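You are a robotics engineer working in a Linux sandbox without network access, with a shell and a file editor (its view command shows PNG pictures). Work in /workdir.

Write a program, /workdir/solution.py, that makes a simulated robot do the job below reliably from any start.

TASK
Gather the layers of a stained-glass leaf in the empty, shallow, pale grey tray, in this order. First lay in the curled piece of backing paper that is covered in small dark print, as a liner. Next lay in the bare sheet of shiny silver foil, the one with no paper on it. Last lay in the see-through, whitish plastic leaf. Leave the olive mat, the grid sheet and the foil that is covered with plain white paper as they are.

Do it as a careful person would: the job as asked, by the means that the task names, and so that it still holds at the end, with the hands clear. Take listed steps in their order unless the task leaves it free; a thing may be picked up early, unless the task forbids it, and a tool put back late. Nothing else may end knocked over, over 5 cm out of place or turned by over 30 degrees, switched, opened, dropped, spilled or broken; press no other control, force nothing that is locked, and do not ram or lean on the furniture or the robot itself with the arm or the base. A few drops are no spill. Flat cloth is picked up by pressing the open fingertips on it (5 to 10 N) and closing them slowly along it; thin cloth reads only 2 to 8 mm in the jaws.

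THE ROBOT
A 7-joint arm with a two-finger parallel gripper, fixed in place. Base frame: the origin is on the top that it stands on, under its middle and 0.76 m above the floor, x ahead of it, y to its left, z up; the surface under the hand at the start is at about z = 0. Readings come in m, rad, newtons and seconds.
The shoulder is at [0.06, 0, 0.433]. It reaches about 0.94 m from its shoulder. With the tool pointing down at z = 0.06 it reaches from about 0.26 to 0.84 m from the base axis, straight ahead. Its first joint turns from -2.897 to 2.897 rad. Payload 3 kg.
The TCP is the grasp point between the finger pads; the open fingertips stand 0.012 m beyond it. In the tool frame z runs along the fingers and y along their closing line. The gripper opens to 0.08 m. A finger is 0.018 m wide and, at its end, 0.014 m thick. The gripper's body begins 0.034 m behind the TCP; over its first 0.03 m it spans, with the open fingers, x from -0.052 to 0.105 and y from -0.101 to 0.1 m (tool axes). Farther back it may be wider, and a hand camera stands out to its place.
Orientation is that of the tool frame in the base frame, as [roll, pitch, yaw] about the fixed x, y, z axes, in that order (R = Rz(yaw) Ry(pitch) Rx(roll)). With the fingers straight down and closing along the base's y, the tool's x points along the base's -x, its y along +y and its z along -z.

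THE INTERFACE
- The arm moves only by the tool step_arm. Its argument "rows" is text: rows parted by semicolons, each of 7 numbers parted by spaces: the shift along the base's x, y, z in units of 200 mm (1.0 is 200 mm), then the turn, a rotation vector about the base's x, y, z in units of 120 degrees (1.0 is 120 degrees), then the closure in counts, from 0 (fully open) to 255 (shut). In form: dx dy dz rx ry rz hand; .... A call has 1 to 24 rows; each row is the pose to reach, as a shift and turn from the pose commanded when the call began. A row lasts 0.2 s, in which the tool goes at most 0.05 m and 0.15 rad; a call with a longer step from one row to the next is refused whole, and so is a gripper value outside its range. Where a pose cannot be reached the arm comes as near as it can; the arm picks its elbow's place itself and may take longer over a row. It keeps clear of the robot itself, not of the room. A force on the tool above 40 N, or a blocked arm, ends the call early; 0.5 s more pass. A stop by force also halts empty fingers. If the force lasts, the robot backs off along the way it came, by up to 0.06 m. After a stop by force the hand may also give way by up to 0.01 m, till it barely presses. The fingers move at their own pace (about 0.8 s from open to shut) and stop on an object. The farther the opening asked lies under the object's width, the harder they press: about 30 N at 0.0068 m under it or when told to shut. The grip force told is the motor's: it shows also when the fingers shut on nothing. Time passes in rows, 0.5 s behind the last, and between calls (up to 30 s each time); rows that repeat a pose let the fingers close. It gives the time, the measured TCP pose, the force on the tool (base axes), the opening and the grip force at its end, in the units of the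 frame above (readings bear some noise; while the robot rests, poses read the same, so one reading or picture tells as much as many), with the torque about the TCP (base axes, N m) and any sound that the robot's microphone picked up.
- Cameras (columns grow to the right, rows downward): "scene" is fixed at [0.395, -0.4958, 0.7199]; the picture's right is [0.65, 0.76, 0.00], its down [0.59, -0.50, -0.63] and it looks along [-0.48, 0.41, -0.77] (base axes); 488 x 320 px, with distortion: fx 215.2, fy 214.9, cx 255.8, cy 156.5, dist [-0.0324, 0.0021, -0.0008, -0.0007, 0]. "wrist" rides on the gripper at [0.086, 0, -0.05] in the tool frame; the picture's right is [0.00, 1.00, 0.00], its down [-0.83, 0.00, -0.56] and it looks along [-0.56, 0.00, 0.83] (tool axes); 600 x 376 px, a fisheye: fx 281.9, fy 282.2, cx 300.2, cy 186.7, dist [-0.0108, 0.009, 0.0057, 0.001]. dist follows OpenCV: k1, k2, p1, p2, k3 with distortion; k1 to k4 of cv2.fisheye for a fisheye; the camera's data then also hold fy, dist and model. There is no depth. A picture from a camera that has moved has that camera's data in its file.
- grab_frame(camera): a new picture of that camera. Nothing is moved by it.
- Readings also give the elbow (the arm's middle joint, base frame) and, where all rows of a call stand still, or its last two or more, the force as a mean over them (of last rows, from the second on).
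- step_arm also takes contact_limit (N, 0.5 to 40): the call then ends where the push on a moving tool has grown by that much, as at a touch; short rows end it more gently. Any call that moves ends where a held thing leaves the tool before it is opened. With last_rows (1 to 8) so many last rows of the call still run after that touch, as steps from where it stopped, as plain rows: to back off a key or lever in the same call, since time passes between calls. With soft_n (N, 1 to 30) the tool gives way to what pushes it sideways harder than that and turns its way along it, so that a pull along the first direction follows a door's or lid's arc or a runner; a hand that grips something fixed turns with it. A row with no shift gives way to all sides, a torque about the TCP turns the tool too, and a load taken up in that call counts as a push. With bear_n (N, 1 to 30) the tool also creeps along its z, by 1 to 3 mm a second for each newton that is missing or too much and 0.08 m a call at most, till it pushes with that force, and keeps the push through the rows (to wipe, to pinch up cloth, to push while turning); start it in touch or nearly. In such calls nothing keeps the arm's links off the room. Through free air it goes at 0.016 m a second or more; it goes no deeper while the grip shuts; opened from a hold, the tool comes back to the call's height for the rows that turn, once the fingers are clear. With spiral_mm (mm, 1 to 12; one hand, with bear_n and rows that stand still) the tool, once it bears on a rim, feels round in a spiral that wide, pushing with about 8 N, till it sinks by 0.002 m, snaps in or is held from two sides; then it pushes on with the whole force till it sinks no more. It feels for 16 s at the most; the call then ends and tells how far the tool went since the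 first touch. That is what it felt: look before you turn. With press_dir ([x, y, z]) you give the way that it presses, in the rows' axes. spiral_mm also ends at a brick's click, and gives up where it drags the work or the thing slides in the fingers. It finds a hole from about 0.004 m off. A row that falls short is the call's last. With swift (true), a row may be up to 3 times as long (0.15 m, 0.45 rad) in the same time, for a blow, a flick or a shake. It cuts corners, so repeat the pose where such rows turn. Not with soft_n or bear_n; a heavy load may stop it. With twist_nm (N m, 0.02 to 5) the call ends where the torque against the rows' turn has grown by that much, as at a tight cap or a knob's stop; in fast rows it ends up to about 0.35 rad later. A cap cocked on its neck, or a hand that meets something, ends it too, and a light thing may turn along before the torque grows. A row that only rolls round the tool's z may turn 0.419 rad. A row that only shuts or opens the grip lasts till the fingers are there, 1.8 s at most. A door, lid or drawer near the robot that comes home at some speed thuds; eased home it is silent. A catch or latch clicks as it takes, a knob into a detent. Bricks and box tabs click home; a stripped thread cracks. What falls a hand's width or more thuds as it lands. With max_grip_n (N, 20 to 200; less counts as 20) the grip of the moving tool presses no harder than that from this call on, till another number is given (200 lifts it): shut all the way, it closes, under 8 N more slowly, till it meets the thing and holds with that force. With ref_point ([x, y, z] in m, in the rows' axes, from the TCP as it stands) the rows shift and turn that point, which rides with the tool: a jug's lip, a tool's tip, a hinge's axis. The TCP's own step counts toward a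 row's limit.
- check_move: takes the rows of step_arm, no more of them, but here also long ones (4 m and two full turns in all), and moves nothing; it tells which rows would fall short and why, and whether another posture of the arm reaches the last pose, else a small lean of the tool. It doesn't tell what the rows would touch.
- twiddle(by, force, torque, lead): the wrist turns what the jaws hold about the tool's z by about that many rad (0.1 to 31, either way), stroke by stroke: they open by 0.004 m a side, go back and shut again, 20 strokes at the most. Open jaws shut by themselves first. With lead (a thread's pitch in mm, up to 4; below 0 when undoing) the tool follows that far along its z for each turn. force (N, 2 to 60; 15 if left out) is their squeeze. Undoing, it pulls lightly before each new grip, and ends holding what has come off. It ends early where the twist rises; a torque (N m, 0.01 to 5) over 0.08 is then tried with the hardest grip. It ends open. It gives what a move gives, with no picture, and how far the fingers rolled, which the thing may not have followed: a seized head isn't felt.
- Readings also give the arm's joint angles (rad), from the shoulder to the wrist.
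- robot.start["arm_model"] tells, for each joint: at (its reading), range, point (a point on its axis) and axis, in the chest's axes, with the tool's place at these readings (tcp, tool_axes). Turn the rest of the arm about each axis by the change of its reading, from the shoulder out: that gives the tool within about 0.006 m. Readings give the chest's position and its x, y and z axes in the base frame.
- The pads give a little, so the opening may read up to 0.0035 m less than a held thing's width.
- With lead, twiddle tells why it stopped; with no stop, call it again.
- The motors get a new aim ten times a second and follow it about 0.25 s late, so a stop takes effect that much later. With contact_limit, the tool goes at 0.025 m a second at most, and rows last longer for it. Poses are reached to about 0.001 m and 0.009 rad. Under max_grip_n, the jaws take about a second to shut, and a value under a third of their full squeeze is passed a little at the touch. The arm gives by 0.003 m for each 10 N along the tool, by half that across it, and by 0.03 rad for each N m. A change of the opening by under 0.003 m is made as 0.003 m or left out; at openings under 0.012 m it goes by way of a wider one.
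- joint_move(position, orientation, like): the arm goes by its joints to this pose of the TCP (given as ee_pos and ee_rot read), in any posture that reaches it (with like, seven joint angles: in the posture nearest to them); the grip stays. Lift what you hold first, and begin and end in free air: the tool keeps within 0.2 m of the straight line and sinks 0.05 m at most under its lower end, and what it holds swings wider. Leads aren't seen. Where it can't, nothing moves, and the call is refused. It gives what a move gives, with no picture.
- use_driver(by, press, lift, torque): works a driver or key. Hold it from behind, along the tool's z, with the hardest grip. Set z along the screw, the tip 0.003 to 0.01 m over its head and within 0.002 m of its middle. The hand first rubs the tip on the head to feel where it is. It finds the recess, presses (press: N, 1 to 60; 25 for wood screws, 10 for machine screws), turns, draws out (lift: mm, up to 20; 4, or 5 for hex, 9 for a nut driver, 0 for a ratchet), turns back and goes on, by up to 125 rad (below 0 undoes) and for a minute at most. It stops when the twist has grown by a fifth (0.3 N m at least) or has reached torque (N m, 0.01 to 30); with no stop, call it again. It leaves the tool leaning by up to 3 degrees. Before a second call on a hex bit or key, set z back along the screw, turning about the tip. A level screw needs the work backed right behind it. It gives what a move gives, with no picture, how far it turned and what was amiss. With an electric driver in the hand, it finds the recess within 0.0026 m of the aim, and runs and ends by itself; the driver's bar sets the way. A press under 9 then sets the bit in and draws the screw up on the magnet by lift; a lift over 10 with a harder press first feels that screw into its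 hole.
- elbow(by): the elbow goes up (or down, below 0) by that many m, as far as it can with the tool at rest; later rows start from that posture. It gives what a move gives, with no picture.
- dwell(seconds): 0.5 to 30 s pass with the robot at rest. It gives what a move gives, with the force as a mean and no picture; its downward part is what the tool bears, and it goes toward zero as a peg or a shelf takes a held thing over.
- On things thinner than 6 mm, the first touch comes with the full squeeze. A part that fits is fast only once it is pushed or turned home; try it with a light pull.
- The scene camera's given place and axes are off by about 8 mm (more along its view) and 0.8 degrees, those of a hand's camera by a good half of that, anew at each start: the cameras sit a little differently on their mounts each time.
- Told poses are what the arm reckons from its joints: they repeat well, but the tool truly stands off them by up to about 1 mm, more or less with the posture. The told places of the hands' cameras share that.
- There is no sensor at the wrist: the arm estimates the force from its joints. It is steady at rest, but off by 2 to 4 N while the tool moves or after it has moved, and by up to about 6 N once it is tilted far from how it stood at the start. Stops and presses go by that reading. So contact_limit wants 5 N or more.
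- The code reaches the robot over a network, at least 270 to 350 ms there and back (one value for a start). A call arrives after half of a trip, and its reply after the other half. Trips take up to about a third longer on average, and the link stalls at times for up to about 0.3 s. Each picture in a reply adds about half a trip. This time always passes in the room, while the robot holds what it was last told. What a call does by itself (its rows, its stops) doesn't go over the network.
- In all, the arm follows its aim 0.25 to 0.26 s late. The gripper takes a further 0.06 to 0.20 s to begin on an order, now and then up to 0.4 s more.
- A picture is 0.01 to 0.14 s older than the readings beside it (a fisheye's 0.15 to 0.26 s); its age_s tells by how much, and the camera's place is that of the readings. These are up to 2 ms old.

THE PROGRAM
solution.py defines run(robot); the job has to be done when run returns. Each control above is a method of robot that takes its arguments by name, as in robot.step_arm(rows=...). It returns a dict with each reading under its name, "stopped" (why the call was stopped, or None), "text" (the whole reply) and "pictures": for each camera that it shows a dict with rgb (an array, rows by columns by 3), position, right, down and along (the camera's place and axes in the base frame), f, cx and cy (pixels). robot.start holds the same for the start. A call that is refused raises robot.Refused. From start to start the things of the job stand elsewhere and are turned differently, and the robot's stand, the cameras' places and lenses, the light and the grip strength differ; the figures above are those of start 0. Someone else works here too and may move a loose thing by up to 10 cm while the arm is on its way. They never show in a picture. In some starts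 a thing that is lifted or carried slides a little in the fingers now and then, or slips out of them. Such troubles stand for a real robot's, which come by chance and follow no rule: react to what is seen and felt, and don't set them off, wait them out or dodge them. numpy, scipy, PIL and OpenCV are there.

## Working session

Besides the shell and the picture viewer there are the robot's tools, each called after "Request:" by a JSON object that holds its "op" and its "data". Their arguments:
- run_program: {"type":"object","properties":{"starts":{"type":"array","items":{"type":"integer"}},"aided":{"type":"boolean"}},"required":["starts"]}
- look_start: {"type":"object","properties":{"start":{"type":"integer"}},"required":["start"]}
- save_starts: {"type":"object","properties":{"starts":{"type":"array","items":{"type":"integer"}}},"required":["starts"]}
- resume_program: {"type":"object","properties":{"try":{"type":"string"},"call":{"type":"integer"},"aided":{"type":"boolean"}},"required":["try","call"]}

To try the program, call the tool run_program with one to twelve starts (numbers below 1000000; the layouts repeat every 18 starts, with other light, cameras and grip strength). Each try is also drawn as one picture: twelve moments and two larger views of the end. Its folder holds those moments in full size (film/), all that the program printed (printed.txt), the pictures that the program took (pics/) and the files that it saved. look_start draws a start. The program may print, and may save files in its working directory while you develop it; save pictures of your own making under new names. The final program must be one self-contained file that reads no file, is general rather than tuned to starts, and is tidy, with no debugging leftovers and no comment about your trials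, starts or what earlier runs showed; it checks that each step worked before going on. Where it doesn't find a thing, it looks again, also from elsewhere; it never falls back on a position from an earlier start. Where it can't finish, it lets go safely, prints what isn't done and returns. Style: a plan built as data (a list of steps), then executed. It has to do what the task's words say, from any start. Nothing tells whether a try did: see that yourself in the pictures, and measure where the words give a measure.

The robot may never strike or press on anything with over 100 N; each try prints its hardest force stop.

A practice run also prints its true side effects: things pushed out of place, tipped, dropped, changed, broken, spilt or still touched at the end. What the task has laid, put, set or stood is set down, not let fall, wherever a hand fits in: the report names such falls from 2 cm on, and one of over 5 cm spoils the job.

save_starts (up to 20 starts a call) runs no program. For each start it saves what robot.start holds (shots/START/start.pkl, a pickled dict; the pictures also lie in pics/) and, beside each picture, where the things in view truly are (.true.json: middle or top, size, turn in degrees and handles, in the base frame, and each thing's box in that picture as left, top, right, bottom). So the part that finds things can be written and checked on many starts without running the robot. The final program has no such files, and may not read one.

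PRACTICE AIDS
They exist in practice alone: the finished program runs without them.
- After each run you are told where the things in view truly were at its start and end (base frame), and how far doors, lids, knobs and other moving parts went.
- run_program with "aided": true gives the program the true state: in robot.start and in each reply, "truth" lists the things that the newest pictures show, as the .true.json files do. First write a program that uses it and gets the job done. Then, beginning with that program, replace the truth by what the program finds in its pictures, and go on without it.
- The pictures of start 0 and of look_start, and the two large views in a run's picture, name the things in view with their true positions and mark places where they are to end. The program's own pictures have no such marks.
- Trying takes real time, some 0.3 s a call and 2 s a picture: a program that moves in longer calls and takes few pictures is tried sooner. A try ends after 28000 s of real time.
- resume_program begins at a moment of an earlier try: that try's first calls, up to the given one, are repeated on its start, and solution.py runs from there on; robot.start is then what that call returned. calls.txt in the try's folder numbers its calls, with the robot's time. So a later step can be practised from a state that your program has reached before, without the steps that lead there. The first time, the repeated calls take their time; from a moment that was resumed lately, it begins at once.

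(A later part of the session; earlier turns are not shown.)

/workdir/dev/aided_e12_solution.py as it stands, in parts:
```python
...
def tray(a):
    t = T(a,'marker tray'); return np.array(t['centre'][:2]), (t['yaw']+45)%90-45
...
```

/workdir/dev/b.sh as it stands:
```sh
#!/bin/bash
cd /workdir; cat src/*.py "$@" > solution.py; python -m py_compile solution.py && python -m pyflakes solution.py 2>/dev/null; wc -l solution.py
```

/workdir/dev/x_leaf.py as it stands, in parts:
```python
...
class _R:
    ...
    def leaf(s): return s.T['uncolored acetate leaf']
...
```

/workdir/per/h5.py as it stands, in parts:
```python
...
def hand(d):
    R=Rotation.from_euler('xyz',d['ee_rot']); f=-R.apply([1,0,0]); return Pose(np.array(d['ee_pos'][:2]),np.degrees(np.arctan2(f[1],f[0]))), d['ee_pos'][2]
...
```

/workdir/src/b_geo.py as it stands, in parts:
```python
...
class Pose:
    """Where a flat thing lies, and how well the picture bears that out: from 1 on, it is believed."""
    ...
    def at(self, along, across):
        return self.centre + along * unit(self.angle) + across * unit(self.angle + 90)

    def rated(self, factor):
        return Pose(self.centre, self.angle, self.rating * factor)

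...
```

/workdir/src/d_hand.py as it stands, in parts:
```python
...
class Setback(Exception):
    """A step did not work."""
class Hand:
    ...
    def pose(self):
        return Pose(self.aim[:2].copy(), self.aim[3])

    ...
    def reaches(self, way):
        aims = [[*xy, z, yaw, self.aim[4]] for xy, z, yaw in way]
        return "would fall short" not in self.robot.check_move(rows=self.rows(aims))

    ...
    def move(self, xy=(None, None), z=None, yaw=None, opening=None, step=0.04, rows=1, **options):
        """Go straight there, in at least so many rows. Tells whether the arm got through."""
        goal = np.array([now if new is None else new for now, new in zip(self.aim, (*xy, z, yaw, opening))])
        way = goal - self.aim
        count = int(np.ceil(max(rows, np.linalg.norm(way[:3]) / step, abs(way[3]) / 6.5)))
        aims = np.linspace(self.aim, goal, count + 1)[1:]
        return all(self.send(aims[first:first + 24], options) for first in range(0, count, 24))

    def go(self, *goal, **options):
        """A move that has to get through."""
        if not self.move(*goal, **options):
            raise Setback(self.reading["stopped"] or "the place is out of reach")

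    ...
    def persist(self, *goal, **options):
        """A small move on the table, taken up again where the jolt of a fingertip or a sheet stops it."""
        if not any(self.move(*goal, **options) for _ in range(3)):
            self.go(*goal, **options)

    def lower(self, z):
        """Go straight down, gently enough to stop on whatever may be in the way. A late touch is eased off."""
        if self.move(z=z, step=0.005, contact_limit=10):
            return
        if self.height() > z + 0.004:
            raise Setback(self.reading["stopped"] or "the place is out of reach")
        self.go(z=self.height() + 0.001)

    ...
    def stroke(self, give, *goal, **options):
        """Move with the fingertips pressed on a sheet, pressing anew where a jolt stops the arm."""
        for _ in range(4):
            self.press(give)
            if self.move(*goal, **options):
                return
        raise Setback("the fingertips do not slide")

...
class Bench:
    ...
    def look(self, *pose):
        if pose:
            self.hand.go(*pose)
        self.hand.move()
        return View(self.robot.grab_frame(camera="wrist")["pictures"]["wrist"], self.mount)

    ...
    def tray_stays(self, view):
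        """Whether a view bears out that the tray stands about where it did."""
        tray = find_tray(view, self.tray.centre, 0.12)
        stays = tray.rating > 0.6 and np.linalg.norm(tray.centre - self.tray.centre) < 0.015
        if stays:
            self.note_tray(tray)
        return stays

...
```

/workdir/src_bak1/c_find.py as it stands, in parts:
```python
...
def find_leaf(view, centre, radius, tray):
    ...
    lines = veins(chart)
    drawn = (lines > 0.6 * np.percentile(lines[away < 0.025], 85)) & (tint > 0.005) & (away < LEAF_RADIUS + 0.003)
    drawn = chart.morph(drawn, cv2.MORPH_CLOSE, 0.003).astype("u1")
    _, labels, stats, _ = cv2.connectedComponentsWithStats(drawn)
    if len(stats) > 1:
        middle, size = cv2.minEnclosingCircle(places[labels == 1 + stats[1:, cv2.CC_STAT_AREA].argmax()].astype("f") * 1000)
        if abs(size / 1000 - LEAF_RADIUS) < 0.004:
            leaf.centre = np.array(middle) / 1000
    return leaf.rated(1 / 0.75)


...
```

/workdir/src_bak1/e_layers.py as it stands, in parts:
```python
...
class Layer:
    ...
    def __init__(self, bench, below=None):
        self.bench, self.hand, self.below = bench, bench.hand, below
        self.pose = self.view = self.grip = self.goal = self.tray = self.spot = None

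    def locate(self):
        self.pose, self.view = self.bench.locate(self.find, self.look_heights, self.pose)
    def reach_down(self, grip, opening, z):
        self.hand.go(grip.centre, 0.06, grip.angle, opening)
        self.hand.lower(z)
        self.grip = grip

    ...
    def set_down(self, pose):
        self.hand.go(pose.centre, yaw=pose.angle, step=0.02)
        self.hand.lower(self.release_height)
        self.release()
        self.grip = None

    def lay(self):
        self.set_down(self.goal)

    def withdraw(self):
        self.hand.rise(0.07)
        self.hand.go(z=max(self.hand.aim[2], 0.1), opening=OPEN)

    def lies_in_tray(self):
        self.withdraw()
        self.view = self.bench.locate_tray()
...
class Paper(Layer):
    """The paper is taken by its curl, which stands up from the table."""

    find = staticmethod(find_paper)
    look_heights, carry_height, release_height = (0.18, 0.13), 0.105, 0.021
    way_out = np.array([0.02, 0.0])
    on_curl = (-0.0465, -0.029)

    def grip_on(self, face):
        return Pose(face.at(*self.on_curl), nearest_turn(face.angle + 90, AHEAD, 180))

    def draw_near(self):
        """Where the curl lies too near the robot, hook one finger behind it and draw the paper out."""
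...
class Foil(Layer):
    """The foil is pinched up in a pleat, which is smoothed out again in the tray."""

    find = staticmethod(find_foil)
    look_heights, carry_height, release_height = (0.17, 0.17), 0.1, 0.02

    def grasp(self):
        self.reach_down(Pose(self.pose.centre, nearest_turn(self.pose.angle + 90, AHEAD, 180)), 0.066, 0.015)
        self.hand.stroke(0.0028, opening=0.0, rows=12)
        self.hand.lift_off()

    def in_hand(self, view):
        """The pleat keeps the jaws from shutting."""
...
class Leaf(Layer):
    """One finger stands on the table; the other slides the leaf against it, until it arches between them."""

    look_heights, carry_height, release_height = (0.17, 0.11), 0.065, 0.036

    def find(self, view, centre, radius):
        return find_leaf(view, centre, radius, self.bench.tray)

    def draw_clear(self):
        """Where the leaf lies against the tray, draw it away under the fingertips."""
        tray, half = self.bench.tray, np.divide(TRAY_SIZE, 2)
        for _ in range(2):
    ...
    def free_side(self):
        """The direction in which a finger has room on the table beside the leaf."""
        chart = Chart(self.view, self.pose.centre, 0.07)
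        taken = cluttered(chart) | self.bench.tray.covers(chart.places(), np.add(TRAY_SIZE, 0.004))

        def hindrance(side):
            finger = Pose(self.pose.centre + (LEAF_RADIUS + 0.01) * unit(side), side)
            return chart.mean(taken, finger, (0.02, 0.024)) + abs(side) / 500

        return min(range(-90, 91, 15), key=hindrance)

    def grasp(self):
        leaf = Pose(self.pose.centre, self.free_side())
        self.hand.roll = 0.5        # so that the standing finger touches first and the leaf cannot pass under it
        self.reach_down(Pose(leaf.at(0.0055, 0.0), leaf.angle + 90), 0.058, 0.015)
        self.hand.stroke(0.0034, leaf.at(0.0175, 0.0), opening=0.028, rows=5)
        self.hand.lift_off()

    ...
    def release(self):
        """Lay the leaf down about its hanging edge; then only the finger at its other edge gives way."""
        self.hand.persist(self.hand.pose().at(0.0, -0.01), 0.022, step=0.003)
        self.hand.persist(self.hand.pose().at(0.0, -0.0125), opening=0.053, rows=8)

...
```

```bash
cd /workdir; grep -h -A1 "pic x.*low_lay" runs/033_*/log.txt | grep -v "^--" | paste - - | cut -c1-150; grep -B3 -A14 "== carry the paper" runs/031_start235/log.txt | cut -c1-170 | sed 's/\[\[.*//' | head -60; grep -n "MOVED marker" runs/031_start235/log.txt
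```

```text
  #51 pic x13_low_lay_paper p[222, 515, 21] w5.3	    find_tray [195, 559] a175 r1.01 | tray[195, 565] 175.0
  #84 pic x20_low_lay_foil p[193, 588, 19] w1.8	    find_tray [199, 618] a177 r0.45 | tray[195, 565] 175.0
  #123 pic x27_low_lay_leaf p[195, 590, 37] w26.7	    find_tray [196, 561] a176 r0.76 | tray[195, 565] 175.0
  #35 pic x10_low_lay_paper p[256, 453, 21] w5.9	    find_tray [235, 502] a79 r1.10 | tray[237, 502] -101.0
  #68 pic x17_low_lay_foil p[240, 527, 20] w1.6	    find_tray [246, 554] a79 r0.53 | tray[237, 502] -101.0
  #126 pic x29_low_lay_leaf p[242, 529, 36] w26.1	    find_tray [236, 503] a79 r0.92 | tray[237, 502] -101.0
  #54 pic x13_low_lay_paper p[209, 446, 21] w5.8	    find_tray [184, 494] a82 r1.02 | tray[184, 495] 83.0
  #87 pic x20_low_lay_foil p[182, 519, 19] w1.7	    find_tray [192, 555] a83 r0.54 | tray[184, 495] 83.0
  #123 pic x27_low_lay_leaf p[185, 523, 36] w25.8	    find_tray [184, 493] a83 r1.04 | tray[184, 495] 83.0
  #38 pic x10_low_lay_paper p[274, 477, 21] w6.2	    find_tray [245, 520] a92 r0.65 | tray[243, 524] -89.0
  #71 pic x17_low_lay_foil p[244, 546, 20] w1.8	    find_tray [243, 586] a93 r0.34 | tray[243, 524] -89.0
  #134 pic x29_low_lay_leaf p[245, 548, 35] w26.7	    find_tray [245, 588] a91 r0.47 | tray[243, 524] -89.0
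  #38 pic x10_low_lay_paper p[241, 484, 20] w5.9	    find_tray [210, 526] a185 r0.77 | tray[207, 527] -175.0
  #68 pic x17_low_lay_foil p[202, 550, 20] w1.8	    find_tray [207, 524] a5 r0.45 | tray[207, 527] -175.0
  #145 pic x31_low_lay_leaf p[202, 551, 37] w27.3	    find_tray [209, 524] a6 r0.91 | tray[209, 525] -174.0
  #25 t55 p[273.1,84.7,32.5] y90 r-0.1 F[-0.4,0.9,-1.2] w5.7 g0.0   print c[312,115,17] top38 o0.77 
  #28 pic x07_pick_paper p[293, 85, 105] w5.7
    find_paper [193, 75] a79 r0.00 | print c[332,116,87] top111 o0.76 
== carry the paper to the tray
  #32 pic x08_carry_paper p[234, 458, 105] w5.7
    find_tray [199, 503] a94 r1.40 | tray[200, 505] 94.0
== lay the paper in
  #34 t71 p[232.4,461.7,20.4] y-176 r+0.2 F[-1.1,-0.6,1.0] w5.7 g0.1 contact_limit   print c[199,498,9] top27 o0.78 
  #35 t74 p[232.3,461.7,20.4] y-176 r+0.2 F[-1.1,-0.6,1.0] w42.6 g0.0   print c[197,492,7] top21 o0.77 
== see the paper lie in the tray
  #36 t76 p[232.9,461.5,33.3] y-176 r+0.2 F[-0.3,0.3,-1.5] w42.6 g0.1   print c[197,492,7] top21 o0.77 
  #37 t77 p[232.9,461.1,70.0] y-176 r-0.3 F[-0.1,0.9,-2.1] w42.6 g0.0   print c[197,492,7] top21 o0.77 
  #41 pic x09_see_paper p[198, 493, 170] w79.8
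    find_tray [229, 498] a94 r1.63 | tray[230, 503] 93.0
    find_paper [192, 517] a97 r1.57 | print c[197,492,7] top21 o0.77 
== find the bare foil
    find_foil [36, 498] a92 r0.37 | flat  c[580,50,0] top0 o1.0 
    find_foil [303, 136] a91 r0.61 | flat  c[580,50,0] top0 o1.0 
```

```bash
cd /workdir; cp -r src src_bak2; python - <<'E'
p='src/e_layers.py'; s=open(p).read()
def rep(a,b):
    global s
    assert s.count(a)==1,(s.count(a),a); s=s.replace(a,b)
rep('''        return min(range(-90, 91, 15), key=hindrance)
''','''        for side in sorted(range(-120, 181, 15), key=hindrance):
            if self.hand.reaches([(self.pose.centre, 0.06, 90 + side / 2), (self.pose.centre, 0.01, 90 + side)]):
                return side
        raise Setback("it lies out of reach")
''')
rep('''        """The direction in which a finger has room on the table beside the leaf."""''','''        """The direction in which a finger has room on the table beside the leaf, within the arm's reach."""''')
rep('''        self.hand.roll = 0.5        # so that''','''        self.hand.roll = 0.9        # so that''')
rep('''        self.reach_down(Pose(leaf.at(0.0055, 0.0), leaf.angle + 90), 0.058, 0.015)
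        self.hand.stroke(0.0034, leaf.at(0.0175, 0.0), opening=0.028, rows=5)
''','''        self.reach_down(Pose(leaf.at(0.0075, 0.0), leaf.angle + 90), 0.054, 0.015)
        self.hand.move(rows=6, bear_n=9)
        self.hand.persist(leaf.at(0.0195, 0.0), opening=0.024, rows=5, bear_n=9)
''')
rep('''self.hand.pose().at(0.0, -0.0125), opening=0.053, rows=8)''','''self.hand.pose().at(0.0, -0.013), opening=0.05, rows=8)''')
rep('''    def lay(self):
        self.set_down(self.goal)
''','''    def lay(self):
        """Let go only after a last look at the tray. One doubt is settled from higher up."""
        self.hand.go(self.goal.centre, yaw=self.goal.angle, step=0.02)
        self.hand.lower(self.last_look_height)
        if not self.doubted and not self.bench.tray_stays(self.bench.look()):
            self.doubted = True
            raise Setback("the tray does not show where it stood")
        self.set_down(self.goal)
''')
rep('''self.tray = self.spot = None
''','''self.tray = self.spot = None
        self.doubted = False
''')
rep("look_heights, carry_height, release_height = (0.18, 0.13), 0.105, 0.021","look_heights, carry_height, last_look_height, release_height = (0.18, 0.13), 0.105, 0.03, 0.021")
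rep("look_heights, carry_height, release_height = (0.17, 0.17), 0.1, 0.02","look_heights, carry_height, last_look_height, release_height = (0.17, 0.17), 0.1, 0.05, 0.02")
rep("look_heights, carry_height, release_height = (0.17, 0.11), 0.065, 0.036","look_heights, carry_height, last_look_height, release_height = (0.17, 0.11), 0.065, 0.045, 0.036")
open(p,'w').write(s)
p='src/c_find.py'; s=open(p).read()
rep("return leaf.rated(1 / 0.75)","return leaf.rated(1 / 0.45)")
open(p,'w').write(s)
E
dev/b.sh dev/spy.py
```

```text
1045 solution.py
```

Request:
{"op": "run_program", "data": {"starts": [237,215,439,478,491,465,235,114], "aided": true}}

```text
start 237: the program ran to its end; ended at 275 s after 152 calls; force stops 5, the hardest at 40 N; side effects: none; picture: runs/046_start237/film.png
truly, at the start (base frame, m): printed backing paper middle [0.298, 0.165, 0.004], its own corners [[0.289, 0.118, 0.01], [0.357, 0.119, 0.001], [0.356, 0.213, 0.0], [0.287, 0.212, 0.01]], 77% lying open; marker tray middle [0.207, 0.527, 0.011], turned -175.0 degrees; flat foil piece middle [0.58, 0.1, 0.0], its own corners [[0.514, 0.045, 0.0], [0.653, 0.055, 0.0], [0.646, 0.155, 0.0], [0.507, 0.145, 0.0]], 100% lying open; uncolored acetate leaf middle [0.135, 0.402, 0.0], its own corners [[0.101, 0.393, 0.0], [0.145, 0.367, 0.0], [0.164, 0.41, 0.0], [0.127, 0.436, 0.0]], 100% lying open; embossing folder cover middle [-0.3, 0.422, 0.049], turned to -0.0 degrees (shut 0.0, open 99.0); press bed middle [-0.3, 0.425, 0.04], slid to 0.0 (shut 0.0, open 0.23); eraser middle [-0.12, 0.285, 0.006], turned 15.0 degrees; pencil middle [-0.07, 0.4, 0.004], turned 80.0 degrees; press crank middle [-0.415, 0.299, 0.103], turned to 0.0 degrees (shut 0.0, open 360.0);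 press roller middle [-0.415, 0.425, 0.071], turned to 0.0 degrees (shut 0.0, open 360.0); glue bottle middle [-0.05, 0.6, 0.088], turned 0.0 degrees; glue stick middle [-0.12, 0.61, 0.049], turned 0.0 degrees; embossing press middle [-0.415, 0.425, 0.059], turned 0.0 degrees; cream card middle [-0.105, 0.14, 0.0], its own corners [[-0.05, 0.068, 0.0], [-0.055, 0.216, 0.0], [-0.16, 0.212, 0.0], [-0.155, 0.064, 0.0]], 100% lying open; tape dispenser middle [-0.27, 0.595, 0.036], turned 0.0 degrees; brown kraft card middle [-0.235, 0.135, 0.0], its own corners [[-0.186, 0.058, 0.0], [-0.179, 0.206, 0.0], [-0.284, 0.212, 0.0], [-0.291, 0.064, 0.0]], 100% lying open
truly, at the end (base frame, m): printed backing paper middle [0.193, 0.509, 0.007], its own corners [[0.24, 0.478, 0.005], [0.241, 0.569, 0.004], [0.147, 0.57, 0.004], [0.15, 0.501, 0.004]], 77% lying open; marker tray middle [0.209, 0.525, 0.011], turned -174.0 degrees; flat foil piece middle [0.195, 0.548, 0.008], its own corners [[0.13, 0.504, 0.024], [0.258, 0.494, 0.009], [0.265, 0.593, 0.005], [0.131, 0.601, 0.013]], 100% lying open; uncolored acetate leaf middle [0.211, 0.553, 0.011], its own corners [[0.187, 0.529, 0.009], [0.235, 0.528, 0.009], [0.232, 0.574, 0.011], [0.188, 0.578, 0.008]], 100% lying open; bone folder middle [0.263, 0.39, 0.003], turned 8.0 degrees; pen pot middle [0.05, 0.585, 0.049], turned 0.0 degrees; lid middle [0.39, 0.59, 0.066], turned 0.0 degrees; bead jar middle [0.39, 0.59, 0.034], turned 0.0 degrees; alcohol spray bottle trigger middle [0.469, 0.59, 0.18], turned to -0.0 degrees (shut 0.0, open 20.0); glue bottle middle [-0.05, 0.6, 0.088], turned 0.0 degrees; fine tip cap middle [0.419, 0.385, 0.007], turned 176.0 degrees; fine tip cap middle [0.397, 0.35, 0.008], turned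 97.0 degrees; fine tip cap middle [0.437, 0.386, 0.007], turned 9.0 degrees; alcohol spray bottle middle [0.5, 0.59, 0.112], turned 0.0 degrees; marker middle [0.413, 0.308, 0.008], turned 176.0 degrees; marker middle [0.384, 0.274, 0.008], turned 136.0 degrees
truly, parts that move: embossing folder cover turns from 0 (shut) to 99 (open) degrees: -0 at the start, -0 to -0 on the way, -0 at the end; press bed slides from 0 (shut) to 230 (open) mm: 0 at the start, 0 to 0 on the way, 0 at the end; press crank turns from 0 (shut) to 360 (open) degrees: 0 at the start, 0 to 0 on the way, 0 at the end; press roller turns from 0 (shut) to 360 (open) degrees: 0 at the start, 0 to 0 on the way, 0 at the end; alcohol spray bottle trigger turns from 0 (shut) to 20 (open) degrees: -0 at the start, -0 to -0 on the way, -0 at the end
Could not pick up the leaf: stopped in row 4: the force on the tool passed its limit at 40 N (the readings are from after the stop); the commanded pose is now the measured one
The paper, the foil and the leaf lie in the tray.

start 215: the program ran to its end; ended at 305 s after 181 calls; force stops 1, the hardest at 40 N; side effects: none; picture: runs/046_start215/film.png
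truly, at the start (base frame, m): printed backing paper middle [0.298, 0.115, 0.004], its own corners [[0.289, 0.068, 0.01], [0.357, 0.069, 0.001], [0.356, 0.163, 0.0], [0.287, 0.162, 0.01]], 77% lying open; marker tray middle [0.243, 0.524, 0.011], turned -89.0 degrees; flat foil piece middle [0.58, 0.05, 0.0], its own corners [[0.514, -0.005, 0.0], [0.653, 0.005, 0.0], [0.646, 0.105, 0.0], [0.507, 0.095, 0.0]], 100% lying open; uncolored acetate leaf middle [0.135, 0.352, 0.0], its own corners [[0.101, 0.343, 0.0], [0.145, 0.317, 0.0], [0.164, 0.36, 0.0], [0.127, 0.386, 0.0]], 100% lying open; glue stick middle [-0.12, 0.56, 0.049], turned 0.0 degrees; glue bottle middle [-0.05, 0.55, 0.088], turned 0.0 degrees; tape dispenser middle [-0.27, 0.545, 0.036], turned 0.0 degrees; embossing folder cover middle [-0.3, 0.372, 0.049], turned to -0.0 degrees (shut 0.0, open 99.0); press bed middle [-0.3, 0.375, 0.04], slid to 0.0 (shut 0.0, open 0.23); pen pot middle [0.05, 0.535, 0.049], turned 0.0 degrees; pencil middle [-0.07, 0.35, 0.004], turned 80.0 degrees; eraser middle [-0.12, 0.235, 0.006], turned 15.0 degrees; embossing press middle [-0.415, 0.375, 0.059], turned 0.0 degrees; press crank middle [-0.415, 0.249, 0.103], turned to 0.0 degrees (shut 0.0, open 360.0)
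truly, at the end (base frame, m): printed backing paper middle [0.246, 0.514, 0.007], its own corners [[0.295, 0.487, 0.004], [0.288, 0.578, 0.004], [0.195, 0.571, 0.004], [0.204, 0.502, 0.004]], 78% lying open; marker tray middle [0.243, 0.524, 0.011], turned -89.0 degrees; flat foil piece middle [0.241, 0.555, 0.012], its own corners [[0.188, 0.499, 0.012], [0.312, 0.533, 0.021], [0.269, 0.615, 0.012], [0.182, 0.592, 0.022]], 87% lying open; uncolored acetate leaf middle [0.249, 0.544, 0.01], its own corners [[0.215, 0.548, 0.006], [0.246, 0.508, 0.013], [0.278, 0.54, 0.007], [0.254, 0.578, 0.009]], 100% lying open; lid middle [0.39, 0.54, 0.066], turned 0.0 degrees; bead jar middle [0.39, 0.54, 0.034], turned 0.0 degrees; alcohol spray bottle trigger middle [0.469, 0.54, 0.18], turned to -0.0 degrees (shut 0.0, open 20.0); pen pot middle [0.05, 0.535, 0.049], turned 0.0 degrees; bone folder middle [0.263, 0.34, 0.003], turned 8.0 degrees; alcohol spray bottle middle [0.5, 0.54, 0.112], turned 0.0 degrees; fine tip cap middle [0.419, 0.335, 0.007], turned 176.0 degrees; fine tip cap middle [0.396, 0.3, 0.008], turned -180.0 degrees; fine tip cap middle [0.437, 0.336, 0.007], turned 9.0 degrees; glue bottle middle [-0.05, 0.55, 0.088], turned 0.0 degrees; marker middle [0.413, 0.258, 0.008], turned 176.0 degrees; marker middle [0.384, 0.224, 0.008], turned -144.0 degrees
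truly, parts that move: embossing folder cover turns from 0 (shut) to 99 (open) degrees: -0 at the start, -0 to -0 on the way, -0 at the end; press bed slides from 0 (shut) to 230 (open) mm: 0 at the start, 0 to 0 on the way, 0 at the end; press crank turns from 0 (shut) to 360 (open) degrees: 0 at the start, 0 to 0 on the way, 0 at the end; alcohol spray bottle trigger turns from 0 (shut) to 20 (open) degrees: -0 at the start, -0 to -0 on the way, -0 at the end
Could not carry the foil to the tray: the tray does not stay in sight
The paper, the foil and the leaf lie in the tray.

start 439: the program ran to its end; ended at 252 s after 136 calls; force stops 0; side effects: none; picture: runs/046_start439/film.png
truly, at the start (base frame, m): printed backing paper middle [0.298, 0.165, 0.004], its own corners [[0.289, 0.118, 0.01], [0.357, 0.119, 0.001], [0.356, 0.213, 0.0], [0.287, 0.212, 0.01]], 77% lying open; marker tray middle [0.205, 0.537, 0.011], turned 1.0 degrees; flat foil piece middle [0.58, 0.1, 0.0], its own corners [[0.514, 0.045, 0.0], [0.653, 0.055, 0.0], [0.646, 0.155, 0.0], [0.507, 0.145, 0.0]], 100% lying open; uncolored acetate leaf middle [0.135, 0.402, 0.0], its own corners [[0.101, 0.393, 0.0], [0.145, 0.367, 0.0], [0.164, 0.41, 0.0], [0.127, 0.436, 0.0]], 100% lying open; eraser middle [-0.12, 0.285, 0.006], turned 15.0 degrees; pencil middle [-0.07, 0.4, 0.004], turned 80.0 degrees; embossing folder cover middle [-0.3, 0.422, 0.049], turned to -0.0 degrees (shut 0.0, open 99.0); press bed middle [-0.3, 0.425, 0.04], slid to 0.0 (shut 0.0, open 0.23); cream card middle [-0.105, 0.14, 0.0], its own corners [[-0.05, 0.068, 0.0], [-0.055, 0.216, 0.0], [-0.16, 0.212, 0.0], [-0.155, 0.064, 0.0]], 100% lying open; glue bottle middle [-0.05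, 0.6, 0.088], turned 0.0 degrees; press crank middle [-0.415, 0.299, 0.103], turned to 0.0 degrees (shut 0.0, open 360.0); brown kraft card middle [-0.235, 0.135, 0.0], its own corners [[-0.186, 0.058, 0.0], [-0.179, 0.206, 0.0], [-0.284, 0.212, 0.0], [-0.291, 0.064, 0.0]], 100% lying open; glue stick middle [-0.12, 0.61, 0.049], turned 0.0 degrees; pen pot middle [0.05, 0.585, 0.049], turned 0.0 degrees; press roller middle [-0.415, 0.425, 0.071], turned to 0.0 degrees (shut 0.0, open 360.0); crinkled foil piece middle [0.186, 0.184, 0.002], its own corners [[0.131, 0.123, 0.0], [0.243, 0.15, 0.004], [0.239, 0.244, 0.004], [0.115, 0.216, 0.001]], 100% lying open
truly, at the end (base frame, m): printed backing paper middle [0.2, 0.524, 0.007], its own corners [[0.25, 0.498, 0.004], [0.24, 0.589, 0.004], [0.146, 0.578, 0.004], [0.158, 0.51, 0.004]], 77% lying open; marker tray middle [0.205, 0.537, 0.011], turned 1.0 degrees; flat foil piece middle [0.195, 0.562, 0.009], its own corners [[0.136, 0.507, 0.017], [0.266, 0.52, 0.008], [0.256, 0.619, 0.006], [0.128, 0.598, 0.026]], 100% lying open; uncolored acetate leaf middle [0.212, 0.564, 0.009], its own corners [[0.178, 0.564, 0.006], [0.213, 0.528, 0.012], [0.241, 0.564, 0.005], [0.213, 0.598, 0.007]], 100% lying open; pen pot middle [0.05, 0.585, 0.049], turned 0.0 degrees; lid middle [0.39, 0.59, 0.066], turned 0.0 degrees; bone folder middle [0.263, 0.39, 0.003], turned 8.0 degrees; bead jar middle [0.39, 0.59, 0.034], turned 0.0 degrees; alcohol spray bottle trigger middle [0.469, 0.59, 0.18], turned to -0.0 degrees (shut 0.0, open 20.0); glue bottle middle [-0.05, 0.6, 0.088], turned 0.0 degrees; fine tip cap middle [0.419, 0.385, 0.007], turned 176.0 degrees; fine tip cap middle [0.397, 0.35, 0.008], turned -166.0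 degrees; fine tip cap middle [0.437, 0.386, 0.007], turned 9.0 degrees; alcohol spray bottle middle [0.5, 0.59, 0.112], turned 0.0 degrees; marker middle [0.413, 0.308, 0.008], turned 176.0 degrees; marker middle [0.384, 0.274, 0.008], turned -120.0 degrees
truly, parts that move: embossing folder cover turns from 0 (shut) to 99 (open) degrees: -0 at the start, -0 to -0 on the way, -0 at the end; press bed slides from 0 (shut) to 230 (open) mm: 0 at the start, 0 to 0 on the way, 0 at the end; press crank turns from 0 (shut) to 360 (open) degrees: 0 at the start, 0 to 0 on the way, 0 at the end; press roller turns from 0 (shut) to 360 (open) degrees: 0 at the start, 0 to 0 on the way, 0 at the end; alcohol spray bottle trigger turns from 0 (shut) to 20 (open) degrees: -0 at the start, -0 to -0 on the way, -0 at the end
The paper, the foil and the leaf lie in the tray.

start 478: the program ran to its end; ended at 243 s after 136 calls; force stops 1, the hardest at 40 N; side effects: none; picture: runs/046_start478/film.png
truly, at the start (base frame, m): printed backing paper middle [0.298, 0.165, 0.004], its own corners [[0.289, 0.118, 0.01], [0.357, 0.119, 0.001], [0.356, 0.213, 0.0], [0.287, 0.212, 0.01]], 77% lying open; marker tray middle [0.243, 0.528, 0.011], turned -88.0 degrees; flat foil piece middle [0.58, 0.1, 0.0], its own corners [[0.514, 0.045, 0.0], [0.653, 0.055, 0.0], [0.646, 0.155, 0.0], [0.507, 0.145, 0.0]], 100% lying open; uncolored acetate leaf middle [0.135, 0.402, 0.0], its own corners [[0.101, 0.393, 0.0], [0.145, 0.367, 0.0], [0.164, 0.41, 0.0], [0.127, 0.436, 0.0]], 100% lying open; eraser middle [-0.12, 0.285, 0.006], turned 15.0 degrees; pencil middle [-0.07, 0.4, 0.004], turned 80.0 degrees; embossing folder cover middle [-0.3, 0.422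, 0.049], turned to -0.0 degrees (shut 0.0, open 99.0); cream card middle [-0.105, 0.14, 0.0], its own corners [[-0.05, 0.068, 0.0], [-0.055, 0.216, 0.0], [-0.16, 0.212, 0.0], [-0.155, 0.064, 0.0]], 100% lying open; press bed middle [-0.3, 0.425, 0.04], slid to 0.0 (shut 0.0, open 0.23); glue bottle middle [-0.05, 0.6, 0.088], turned 0.0 degrees; brown kraft card middle [-0.235, 0.135, 0.0], its own corners [[-0.186, 0.058, 0.0], [-0.179, 0.206, 0.0], [-0.284, 0.212, 0.0], [-0.291, 0.064, 0.0]], 100% lying open; glue stick middle [-0.12, 0.61, 0.049], turned 0.0 degrees; pen pot middle [0.05, 0.585, 0.049], turned 0.0 degrees; press roller middle [-0.415, 0.425, 0.071], turned to 0.0 degrees (shut 0.0, open 360.0); crinkled foil piece middle [0.186, 0.184, 0.002], its own corners [[0.131, 0.123, 0.0], [0.243, 0.15, 0.004], [0.239, 0.244, 0.004], [0.115, 0.216, 0.001]], 100% lying open; white backing paper middle [0.191, 0.195, 0.003], its own corners [[0.13, 0.134, 0.001], [0.221, 0.18, 0.018], [0.257, 0.255, 0.007], [0.11, 0.222, 0.001]], 95% lying open
truly, at the end (base frame, m): printed backing paper middle [0.24, 0.517, 0.007], its own corners [[0.289, 0.499, 0.004], [0.279, 0.582, 0.004], [0.186, 0.571, 0.004], [0.198, 0.503, 0.004]], 77% lying open; marker tray middle [0.243, 0.528, 0.011], turned -88.0 degrees; flat foil piece middle [0.226, 0.554, 0.011], its own corners [[0.196, 0.487, 0.024], [0.301, 0.537, 0.012], [0.259, 0.618, 0.004], [0.155, 0.569, 0.034]], 95% lying open; uncolored acetate leaf middle [0.226, 0.551, 0.012], its own corners [[0.195, 0.537, 0.008], [0.241, 0.519, 0.016], [0.252, 0.564, 0.011], [0.213, 0.583, 0.007]], 100% lying open; lid middle [0.39, 0.59, 0.066], turned 0.0 degrees; bone folder middle [0.263, 0.39, 0.003], turned 8.0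 degrees; bead jar middle [0.39, 0.59, 0.034], turned 0.0 degrees; alcohol spray bottle trigger middle [0.469, 0.59, 0.18], turned to -0.0 degrees (shut 0.0, open 20.0); pen pot middle [0.05, 0.585, 0.049], turned 0.0 degrees; fine tip cap middle [0.419, 0.385, 0.007], turned 176.0 degrees; fine tip cap middle [0.397, 0.35, 0.008], turned 61.0 degrees; fine tip cap middle [0.437, 0.386, 0.007], turned 9.0 degrees; alcohol spray bottle middle [0.5, 0.59, 0.112], turned 0.0 degrees; marker middle [0.413, 0.308, 0.008], turned 176.0 degrees; marker middle [0.384, 0.274, 0.008], turned 19.0 degrees; glue bottle middle [-0.05, 0.6, 0.088], turned 0.0 degrees
truly, parts that move: embossing folder cover turns from 0 (shut) to 99 (open) degrees: -0 at the start, -0 to -0 on the way, -0 at the end; press bed slides from 0 (shut) to 230 (open) mm: 0 at the start, 0 to 0 on the way, 0 at the end; press roller turns from 0 (shut) to 360 (open) degrees: 0 at the start, 0 to 0 on the way, 0 at the end; stapler arm turns from 0 (shut) to 9 (open) degrees: -0 at the start, -0 to -0 on the way, -0 at the end; alcohol spray bottle trigger turns from 0 (shut) to 20 (open) degrees: -0 at the start, -0 to -0 on the way, -0 at the end
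The paper, the foil and the leaf lie in the tray.

start 491: the program ran to its end; ended at 206 s after 117 calls; force stops 0; side effects: none; picture: runs/046_start491/film.png
truly, at the start (base frame, m): printed backing paper middle [0.298, 0.165, 0.004], its own corners [[0.289, 0.118, 0.01], [0.357, 0.119, 0.001], [0.356, 0.213, 0.0], [0.287, 0.212, 0.01]], 77% lying open; marker tray middle [0.219, 0.528, 0.011], turned 170.0 degrees; flat foil piece middle [0.58, 0.1, 0.0], its own corners [[0.514, 0.045, 0.0], [0.653, 0.055, 0.0], [0.646, 0.155, 0.0], [0.507, 0.145, 0.0]], 100% lying open; uncolored acetate leaf middle [0.135, 0.402, 0.0], its own corners [[0.101, 0.393, 0.0], [0.145, 0.367, 0.0], [0.164, 0.41, 0.0], [0.127, 0.436, 0.0]], 100% lying open; pencil middle [-0.07, 0.4, 0.004], turned 80.0 degrees; eraser middle [-0.12, 0.285, 0.006], turned 15.0 degrees; glue bottle middle [-0.05, 0.6, 0.088], turned 0.0 degrees; pen pot middle [0.05, 0.585, 0.049], turned 0.0 degrees; glue stick middle [-0.12, 0.61, 0.049], turned 0.0 degrees; embossing folder cover middle [-0.3, 0.422, 0.049], turned to -0.0 degrees (shut 0.0, open 99.0); press bed middle [-0.3, 0.425, 0.04], slid to 0.0 (shut 0.0, open 0.23); cream card middle [-0.105, 0.14, 0.0], its own corners [[-0.05, 0.068, 0.0], [-0.055, 0.216, 0.0], [-0.16, 0.212, 0.0], [-0.155, 0.064, 0.0]], 100% lying open; white backing paper middle [0.191, 0.195, 0.003], its own corners [[0.13, 0.134, 0.001], [0.221, 0.18, 0.018], [0.257, 0.255, 0.007], [0.11, 0.222, 0.001]], 95% lying open; crinkled foil piece middle [0.186, 0.184, 0.002], its own corners [[0.131, 0.123, 0.0], [0.243, 0.15, 0.004], [0.239, 0.244, 0.004], [0.115, 0.216, 0.001]], 100% lying open; bone folder middle [0.263, 0.39, 0.003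], turned 8.0 degrees; grid paper sheet middle [0.198, 0.2, 0.0], its own corners [[-0.018, 0.06, 0.0], [0.414, 0.06, 0.0], [0.414, 0.34, 0.0], [-0.018, 0.34, 0.0]], 100% lying open
truly, at the end (base frame, m): printed backing paper middle [0.223, 0.513, 0.007], its own corners [[0.267, 0.479, 0.005], [0.275, 0.568, 0.004], [0.181, 0.577, 0.004], [0.179, 0.508, 0.004]], 77% lying open; marker tray middle [0.219, 0.528, 0.011], turned 170.0 degrees; flat foil piece middle [0.217, 0.552, 0.009], its own corners [[0.154, 0.515, 0.032], [0.275, 0.493, 0.009], [0.291, 0.59, 0.012], [0.159, 0.61, 0.017]], 100% lying open; uncolored acetate leaf middle [0.227, 0.555, 0.01], its own corners [[0.194, 0.563, 0.005], [0.221, 0.52, 0.011], [0.254, 0.55, 0.005], [0.236, 0.589, 0.01]], 100% lying open; lid middle [0.39, 0.59, 0.066], turned 0.0 degrees; bone folder middle [0.263, 0.39, 0.003], turned 8.0 degrees; pen pot middle [0.05, 0.585, 0.049], turned 0.0 degrees; bead jar middle [0.39, 0.59, 0.034], turned 0.0 degrees; alcohol spray bottle trigger middle [0.469, 0.59, 0.18], turned to -0.0 degrees (shut 0.0, open 20.0); fine tip cap middle [0.419, 0.385, 0.007], turned 176.0 degrees; fine tip cap middle [0.397, 0.35, 0.008], turned -167.0 degrees; fine tip cap middle [0.437, 0.386, 0.007], turned 9.0 degrees; glue bottle middle [-0.05, 0.6, 0.088], turned 0.0 degrees; alcohol spray bottle middle [0.5, 0.59, 0.112], turned 0.0 degrees; marker middle [0.413, 0.308, 0.008], turned 176.0 degrees; marker middle [0.384, 0.274, 0.008], turned -139.0 degrees
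truly, parts that move: embossing folder cover turns from 0 (shut) to 99 (open) degrees: -0 at the start, -0 to -0 on the way, -0 at the end; press bed slides from 0 (shut) to 230 (open) mm: 0 at the start, 0 to 0 on the way, 0 at the end; alcohol spray bottle trigger turns from 0 (shut) to 20 (open) degrees: -0 at the start, -0 to -0 on the way, -0 at the end
The paper, the foil and the leaf lie in the tray.

start 465: the program ran to its end; ended at 240 s after 127 calls; force stops 0; side effects: none; picture: runs/046_start465/film.png
truly, at the start (base frame, m): printed backing paper middle [0.298, 0.165, 0.004], its own corners [[0.289, 0.118, 0.01], [0.357, 0.119, 0.001], [0.356, 0.213, 0.0], [0.287, 0.212, 0.01]], 77% lying open; marker tray middle [0.214, 0.562, 0.011], turned -85.0 degrees; flat foil piece middle [0.58, 0.1, 0.0], its own corners [[0.514, 0.045, 0.0], [0.653, 0.055, 0.0], [0.646, 0.155, 0.0], [0.507, 0.145, 0.0]], 100% lying open; uncolored acetate leaf middle [0.135, 0.402, 0.0], its own corners [[0.101, 0.393, 0.0], [0.145, 0.367, 0.0], [0.164, 0.41, 0.0], [0.127, 0.436, 0.0]], 100% lying open; embossing folder cover middle [-0.3, 0.422, 0.049], turned to -0.0 degrees (shut 0.0, open 99.0); pencil middle [-0.07, 0.4, 0.004], turned 80.0 degrees; press bed middle [-0.3, 0.425, 0.04], slid to 0.0 (shut 0.0, open 0.23); eraser middle [-0.12, 0.285, 0.006], turned 15.0 degrees; glue bottle middle [-0.05, 0.6, 0.088], turned 0.0 degrees; glue stick middle [-0.12, 0.61, 0.049], turned 0.0 degrees; press crank middle [-0.415, 0.299, 0.103], turned to 0.0 degrees (shut 0.0, open 360.0); press roller middle [-0.415, 0.425, 0.071], turned to 0.0 degrees (shut 0.0, open 360.0); tape dispenser middle [-0.27, 0.595, 0.036], turned 0.0 degrees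; pen pot middle [0.05, 0.585, 0.049], turned 0.0 degrees; cream card middle [-0.105, 0.14, 0.0], its own corners [[-0.05, 0.068, 0.0], [-0.055, 0.216, 0.0], [-0.16, 0.212, 0.0], [-0.155, 0.064, 0.0]], 100% lying open; embossing press middle [-0.415, 0.425, 0.059], turned 0.0 degrees
truly, at the end (base frame, m): printed backing paper middle [0.211, 0.548, 0.007], its own corners [[0.263, 0.529, 0.005], [0.243, 0.617, 0.004], [0.151, 0.596, 0.004], [0.17, 0.53, 0.004]], 78% lying open; marker tray middle [0.214, 0.562, 0.011], turned -85.0 degrees; flat foil piece middle [0.213, 0.587, 0.012], its own corners [[0.188, 0.527, 0.017], [0.281, 0.561, 0.021], [0.252, 0.651, 0.017], [0.155, 0.599, 0.039]], 85% lying open; uncolored acetate leaf middle [0.227, 0.588, 0.011], its own corners [[0.193, 0.586, 0.005], [0.23, 0.553, 0.01], [0.256, 0.591, 0.008], [0.225, 0.623, 0.013]], 100% lying open; lid middle [0.39, 0.59, 0.066], turned 0.0 degrees; pen pot middle [0.05, 0.585, 0.049], turned 0.0 degrees; bead jar middle [0.39, 0.59, 0.034], turned 0.0 degrees; bone folder middle [0.263, 0.39, 0.003], turned 8.0 degrees; alcohol spray bottle trigger middle [0.469, 0.59, 0.18], turned to -0.0 degrees (shut 0.0, open 20.0); glue bottle middle [-0.05, 0.6, 0.088], turned 0.0 degrees; fine tip cap middle [0.419, 0.385, 0.007], turned 176.0 degrees; alcohol spray bottle middle [0.5, 0.59, 0.112], turned 0.0 degrees; fine tip cap middle [0.397, 0.35, 0.008], turned 75.0 degrees; fine tip cap middle [0.437, 0.386, 0.007], turned 9.0 degrees; marker middle [0.413, 0.308, 0.008], turned 176.0 degrees; marker middle [0.384, 0.274, 0.008], turned 53.0 degrees
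truly, parts that move: embossing folder cover turns from 0 (shut) to 99 (open) degrees: -0 at the start, -0 to -0 on the way, -0 at the end; press bed slides from 0 (shut) to 230 (open) mm: 0 at the start, 0 to 0 on the way, 0 at the end; press crank turns from 0 (shut) to 360 (open) degrees: 0 at the start, 0 to 0 on the way, 0 at the end; press roller turns from 0 (shut) to 360 (open) degrees: 0 at the start, 0 to 0 on the way, 0 at the end; alcohol spray bottle trigger turns from 0 (shut) to 20 (open) degrees: -0 at the start, -0 to -0 on the way, -0 at the end
Could not lay the leaf in: the tray does not show where it stood
The paper, the foil and the leaf lie in the tray.

start 235: the program ran to its end; ended at 243 s after 132 calls; force stops 0; side effects: none; picture: runs/046_start235/film.png
truly, at the start (base frame, m): printed backing paper middle [0.298, 0.115, 0.004], its own corners [[0.289, 0.068, 0.01], [0.357, 0.069, 0.001], [0.356, 0.163, 0.0], [0.287, 0.162, 0.01]], 77% lying open; marker tray middle [0.2, 0.505, 0.011], turned 94.0 degrees; flat foil piece middle [0.58, 0.05, 0.0], its own corners [[0.514, -0.005, 0.0], [0.653, 0.005, 0.0], [0.646, 0.105, 0.0], [0.507, 0.095, 0.0]], 100% lying open; uncolored acetate leaf middle [0.135, 0.352, 0.0], its own corners [[0.101, 0.343, 0.0], [0.145, 0.317, 0.0], [0.164, 0.36, 0.0], [0.127, 0.386, 0.0]], 100% lying open; embossing folder cover middle [-0.3, 0.372, 0.049], turned to -0.0 degrees (shut 0.0, open 99.0); press bed middle [-0.3, 0.375, 0.04], slid to 0.0 (shut 0.0, open 0.23); glue stick middle [-0.12, 0.56, 0.049], turned 0.0 degrees; glue bottle middle [-0.05, 0.55, 0.088], turned 0.0 degrees; tape dispenser middle [-0.27, 0.545, 0.036], turned 0.0 degrees; pencil middle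 [-0.07, 0.35, 0.004], turned 80.0 degrees; press roller middle [-0.415, 0.375, 0.071], turned to 0.0 degrees (shut 0.0, open 360.0); eraser middle [-0.12, 0.235, 0.006], turned 15.0 degrees; embossing press middle [-0.415, 0.375, 0.059], turned 0.0 degrees; press crank middle [-0.415, 0.249, 0.103], turned to 0.0 degrees (shut 0.0, open 360.0); pen pot middle [0.05, 0.535, 0.049], turned 0.0 degrees; stapler arm middle [-0.479, 0.55, 0.041], turned to -0.0 degrees (shut 0.0, open 9.0)
truly, at the end (base frame, m): printed backing paper middle [0.194, 0.489, 0.007], its own corners [[0.244, 0.465, 0.005], [0.234, 0.554, 0.004], [0.141, 0.543, 0.004], [0.152, 0.475, 0.004]], 77% lying open; marker tray middle [0.2, 0.505, 0.011], turned 94.0 degrees; flat foil piece middle [0.193, 0.527, 0.008], its own corners [[0.134, 0.475, 0.021], [0.264, 0.483, 0.01], [0.256, 0.582, 0.008], [0.123, 0.57, 0.011]], 100% lying open; uncolored acetate leaf middle [0.203, 0.528, 0.01], its own corners [[0.169, 0.525, 0.005], [0.207, 0.492, 0.011], [0.231, 0.531, 0.005], [0.2, 0.562, 0.01]], 100% lying open; pen pot middle [0.05, 0.535, 0.049], turned 0.0 degrees; lid middle [0.39, 0.54, 0.066], turned 0.0 degrees; bone folder middle [0.263, 0.34, 0.003], turned 8.0 degrees; bead jar middle [0.39, 0.54, 0.034], turned 0.0 degrees; alcohol spray bottle trigger middle [0.469, 0.54, 0.18], turned to -0.0 degrees (shut 0.0, open 20.0); glue bottle middle [-0.05, 0.55, 0.088], turned 0.0 degrees; fine tip cap middle [0.419, 0.335, 0.007], turned 176.0 degrees; fine tip cap middle [0.397, 0.3, 0.008], turned -170.0 degrees; alcohol spray bottle middle [0.5, 0.54, 0.112], turned 0.0 degrees; fine tip cap middle [0.437, 0.336, 0.007], turned 9.0 degrees; marker middle [0.413, 0.258, 0.008], turned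 176.0 degrees; glue stick middle [-0.12, 0.56, 0.049], turned 0.0 degrees
truly, parts that move: embossing folder cover turns from 0 (shut) to 99 (open) degrees: -0 at the start, -0 to -0 on the way, -0 at the end; press bed slides from 0 (shut) to 230 (open) mm: 0 at the start, 0 to 0 on the way, 0 at the end; press roller turns from 0 (shut) to 360 (open) degrees: 0 at the start, 0 to 0 on the way, 0 at the end; press crank turns from 0 (shut) to 360 (open) degrees: 0 at the start, 0 to 0 on the way, 0 at the end; stapler arm turns from 0 (shut) to 9 (open) degrees: -0 at the start, -0 to -0 on the way, -0 at the end; alcohol spray bottle trigger turns from 0 (shut) to 20 (open) degrees: -0 at the start, -0 to -0 on the way, -0 at the end
Could not lay the leaf in: the tray does not show where it stood
The paper, the foil and the leaf lie in the tray.

start 114: the program ran to its end; ended at 226 s after 129 calls; force stops 1, the hardest at 40 N; side effects: none; picture: runs/046_start114/film.png
truly, at the start (base frame, m): printed backing paper middle [0.298, 0.165, 0.004], its own corners [[0.289, 0.118, 0.01], [0.357, 0.119, 0.001], [0.356, 0.213, 0.0], [0.287, 0.212, 0.01]], 77% lying open; marker tray middle [0.232, 0.519, 0.011], turned 9.0 degrees; flat foil piece middle [0.58, 0.1, 0.0], its own corners [[0.514, 0.045, 0.0], [0.653, 0.055, 0.0], [0.646, 0.155, 0.0], [0.507, 0.145, 0.0]], 100% lying open; uncolored acetate leaf middle [0.135, 0.402, 0.0], its own corners [[0.101, 0.393, 0.0], [0.145, 0.367, 0.0], [0.164, 0.41, 0.0], [0.127, 0.436, 0.0]], 100% lying open; pen pot middle [0.05, 0.585, 0.049], turned 0.0 degrees; glue bottle middle [-0.05, 0.6, 0.088], turned 0.0 degrees; pencil middle [-0.07, 0.4, 0.004], turned 80.0 degrees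; glue stick middle [-0.12, 0.61, 0.049], turned 0.0 degrees; bone folder middle [0.263, 0.39, 0.003], turned 8.0 degrees; eraser middle [-0.12, 0.285, 0.006], turned 15.0 degrees; white backing paper middle [0.191, 0.195, 0.003], its own corners [[0.13, 0.134, 0.001], [0.221, 0.18, 0.018], [0.257, 0.255, 0.007], [0.11, 0.222, 0.001]], 95% lying open; grid paper sheet middle [0.198, 0.2, 0.0], its own corners [[-0.018, 0.06, 0.0], [0.414, 0.06, 0.0], [0.414, 0.34, 0.0], [-0.018, 0.34, 0.0]], 100% lying open; crinkled foil piece middle [0.186, 0.184, 0.002], its own corners [[0.131, 0.123, 0.0], [0.243, 0.15, 0.004], [0.239, 0.244, 0.004], [0.115, 0.216, 0.001]], 100% lying open; lid middle [0.39, 0.59, 0.066], turned 0.0 degrees; thank-you card middle [0.28, 0.578, 0.65], its own corners [[0.209, 0.522, 0.65], [0.357, 0.529, 0.65], [0.351, 0.634, 0.65], [0.203, 0.627, 0.65]], 100% lying open; alcohol spray bottle trigger middle [0.469, 0.59, 0.18], turned to -0.0 degrees (shut 0.0, open 20.0)
truly, at the end (base frame, m): printed backing paper middle [0.234, 0.508, 0.007], its own corners [[0.285, 0.484, 0.004], [0.269, 0.575, 0.004], [0.177, 0.558, 0.004], [0.193, 0.491, 0.004]], 78% lying open; marker tray middle [0.232, 0.521, 0.011], turned 9.0 degrees; flat foil piece middle [0.223, 0.545, 0.007], its own corners [[0.167, 0.489, 0.02], [0.296, 0.505, 0.009], [0.283, 0.603, 0.006], [0.151, 0.585, 0.011]], 100% lying open; uncolored acetate leaf middle [0.23, 0.545, 0.009], its own corners [[0.2, 0.529, 0.01], [0.248, 0.514, 0.011], [0.256, 0.559, 0.005], [0.215, 0.576, 0.009]], 100% lying open; lid middle [0.39, 0.59, 0.066], turned 0.0 degrees; bone folder middle [0.263, 0.39, 0.003], turned 8.0 degrees; bead jar middle [0.39, 0.59, 0.034], turned 0.0 degrees;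 pen pot middle [0.05, 0.585, 0.049], turned 0.0 degrees; alcohol spray bottle trigger middle [0.469, 0.59, 0.18], turned to -0.0 degrees (shut 0.0, open 20.0); fine tip cap middle [0.419, 0.385, 0.007], turned 176.0 degrees; fine tip cap middle [0.397, 0.35, 0.008], turned -133.0 degrees; fine tip cap middle [0.437, 0.386, 0.007], turned 9.0 degrees; alcohol spray bottle middle [0.5, 0.59, 0.112], turned 0.0 degrees; marker middle [0.413, 0.308, 0.008], turned 176.0 degrees; glue bottle middle [-0.05, 0.6, 0.088], turned 0.0 degrees; marker middle [0.384, 0.274, 0.008], turned -110.0 degrees
truly, parts that move: alcohol spray bottle trigger turns from 0 (shut) to 20 (open) degrees: -0 at the start, -0 to -0 on the way, -0 at the end
The paper, the foil and the leaf lie in the tray.
```

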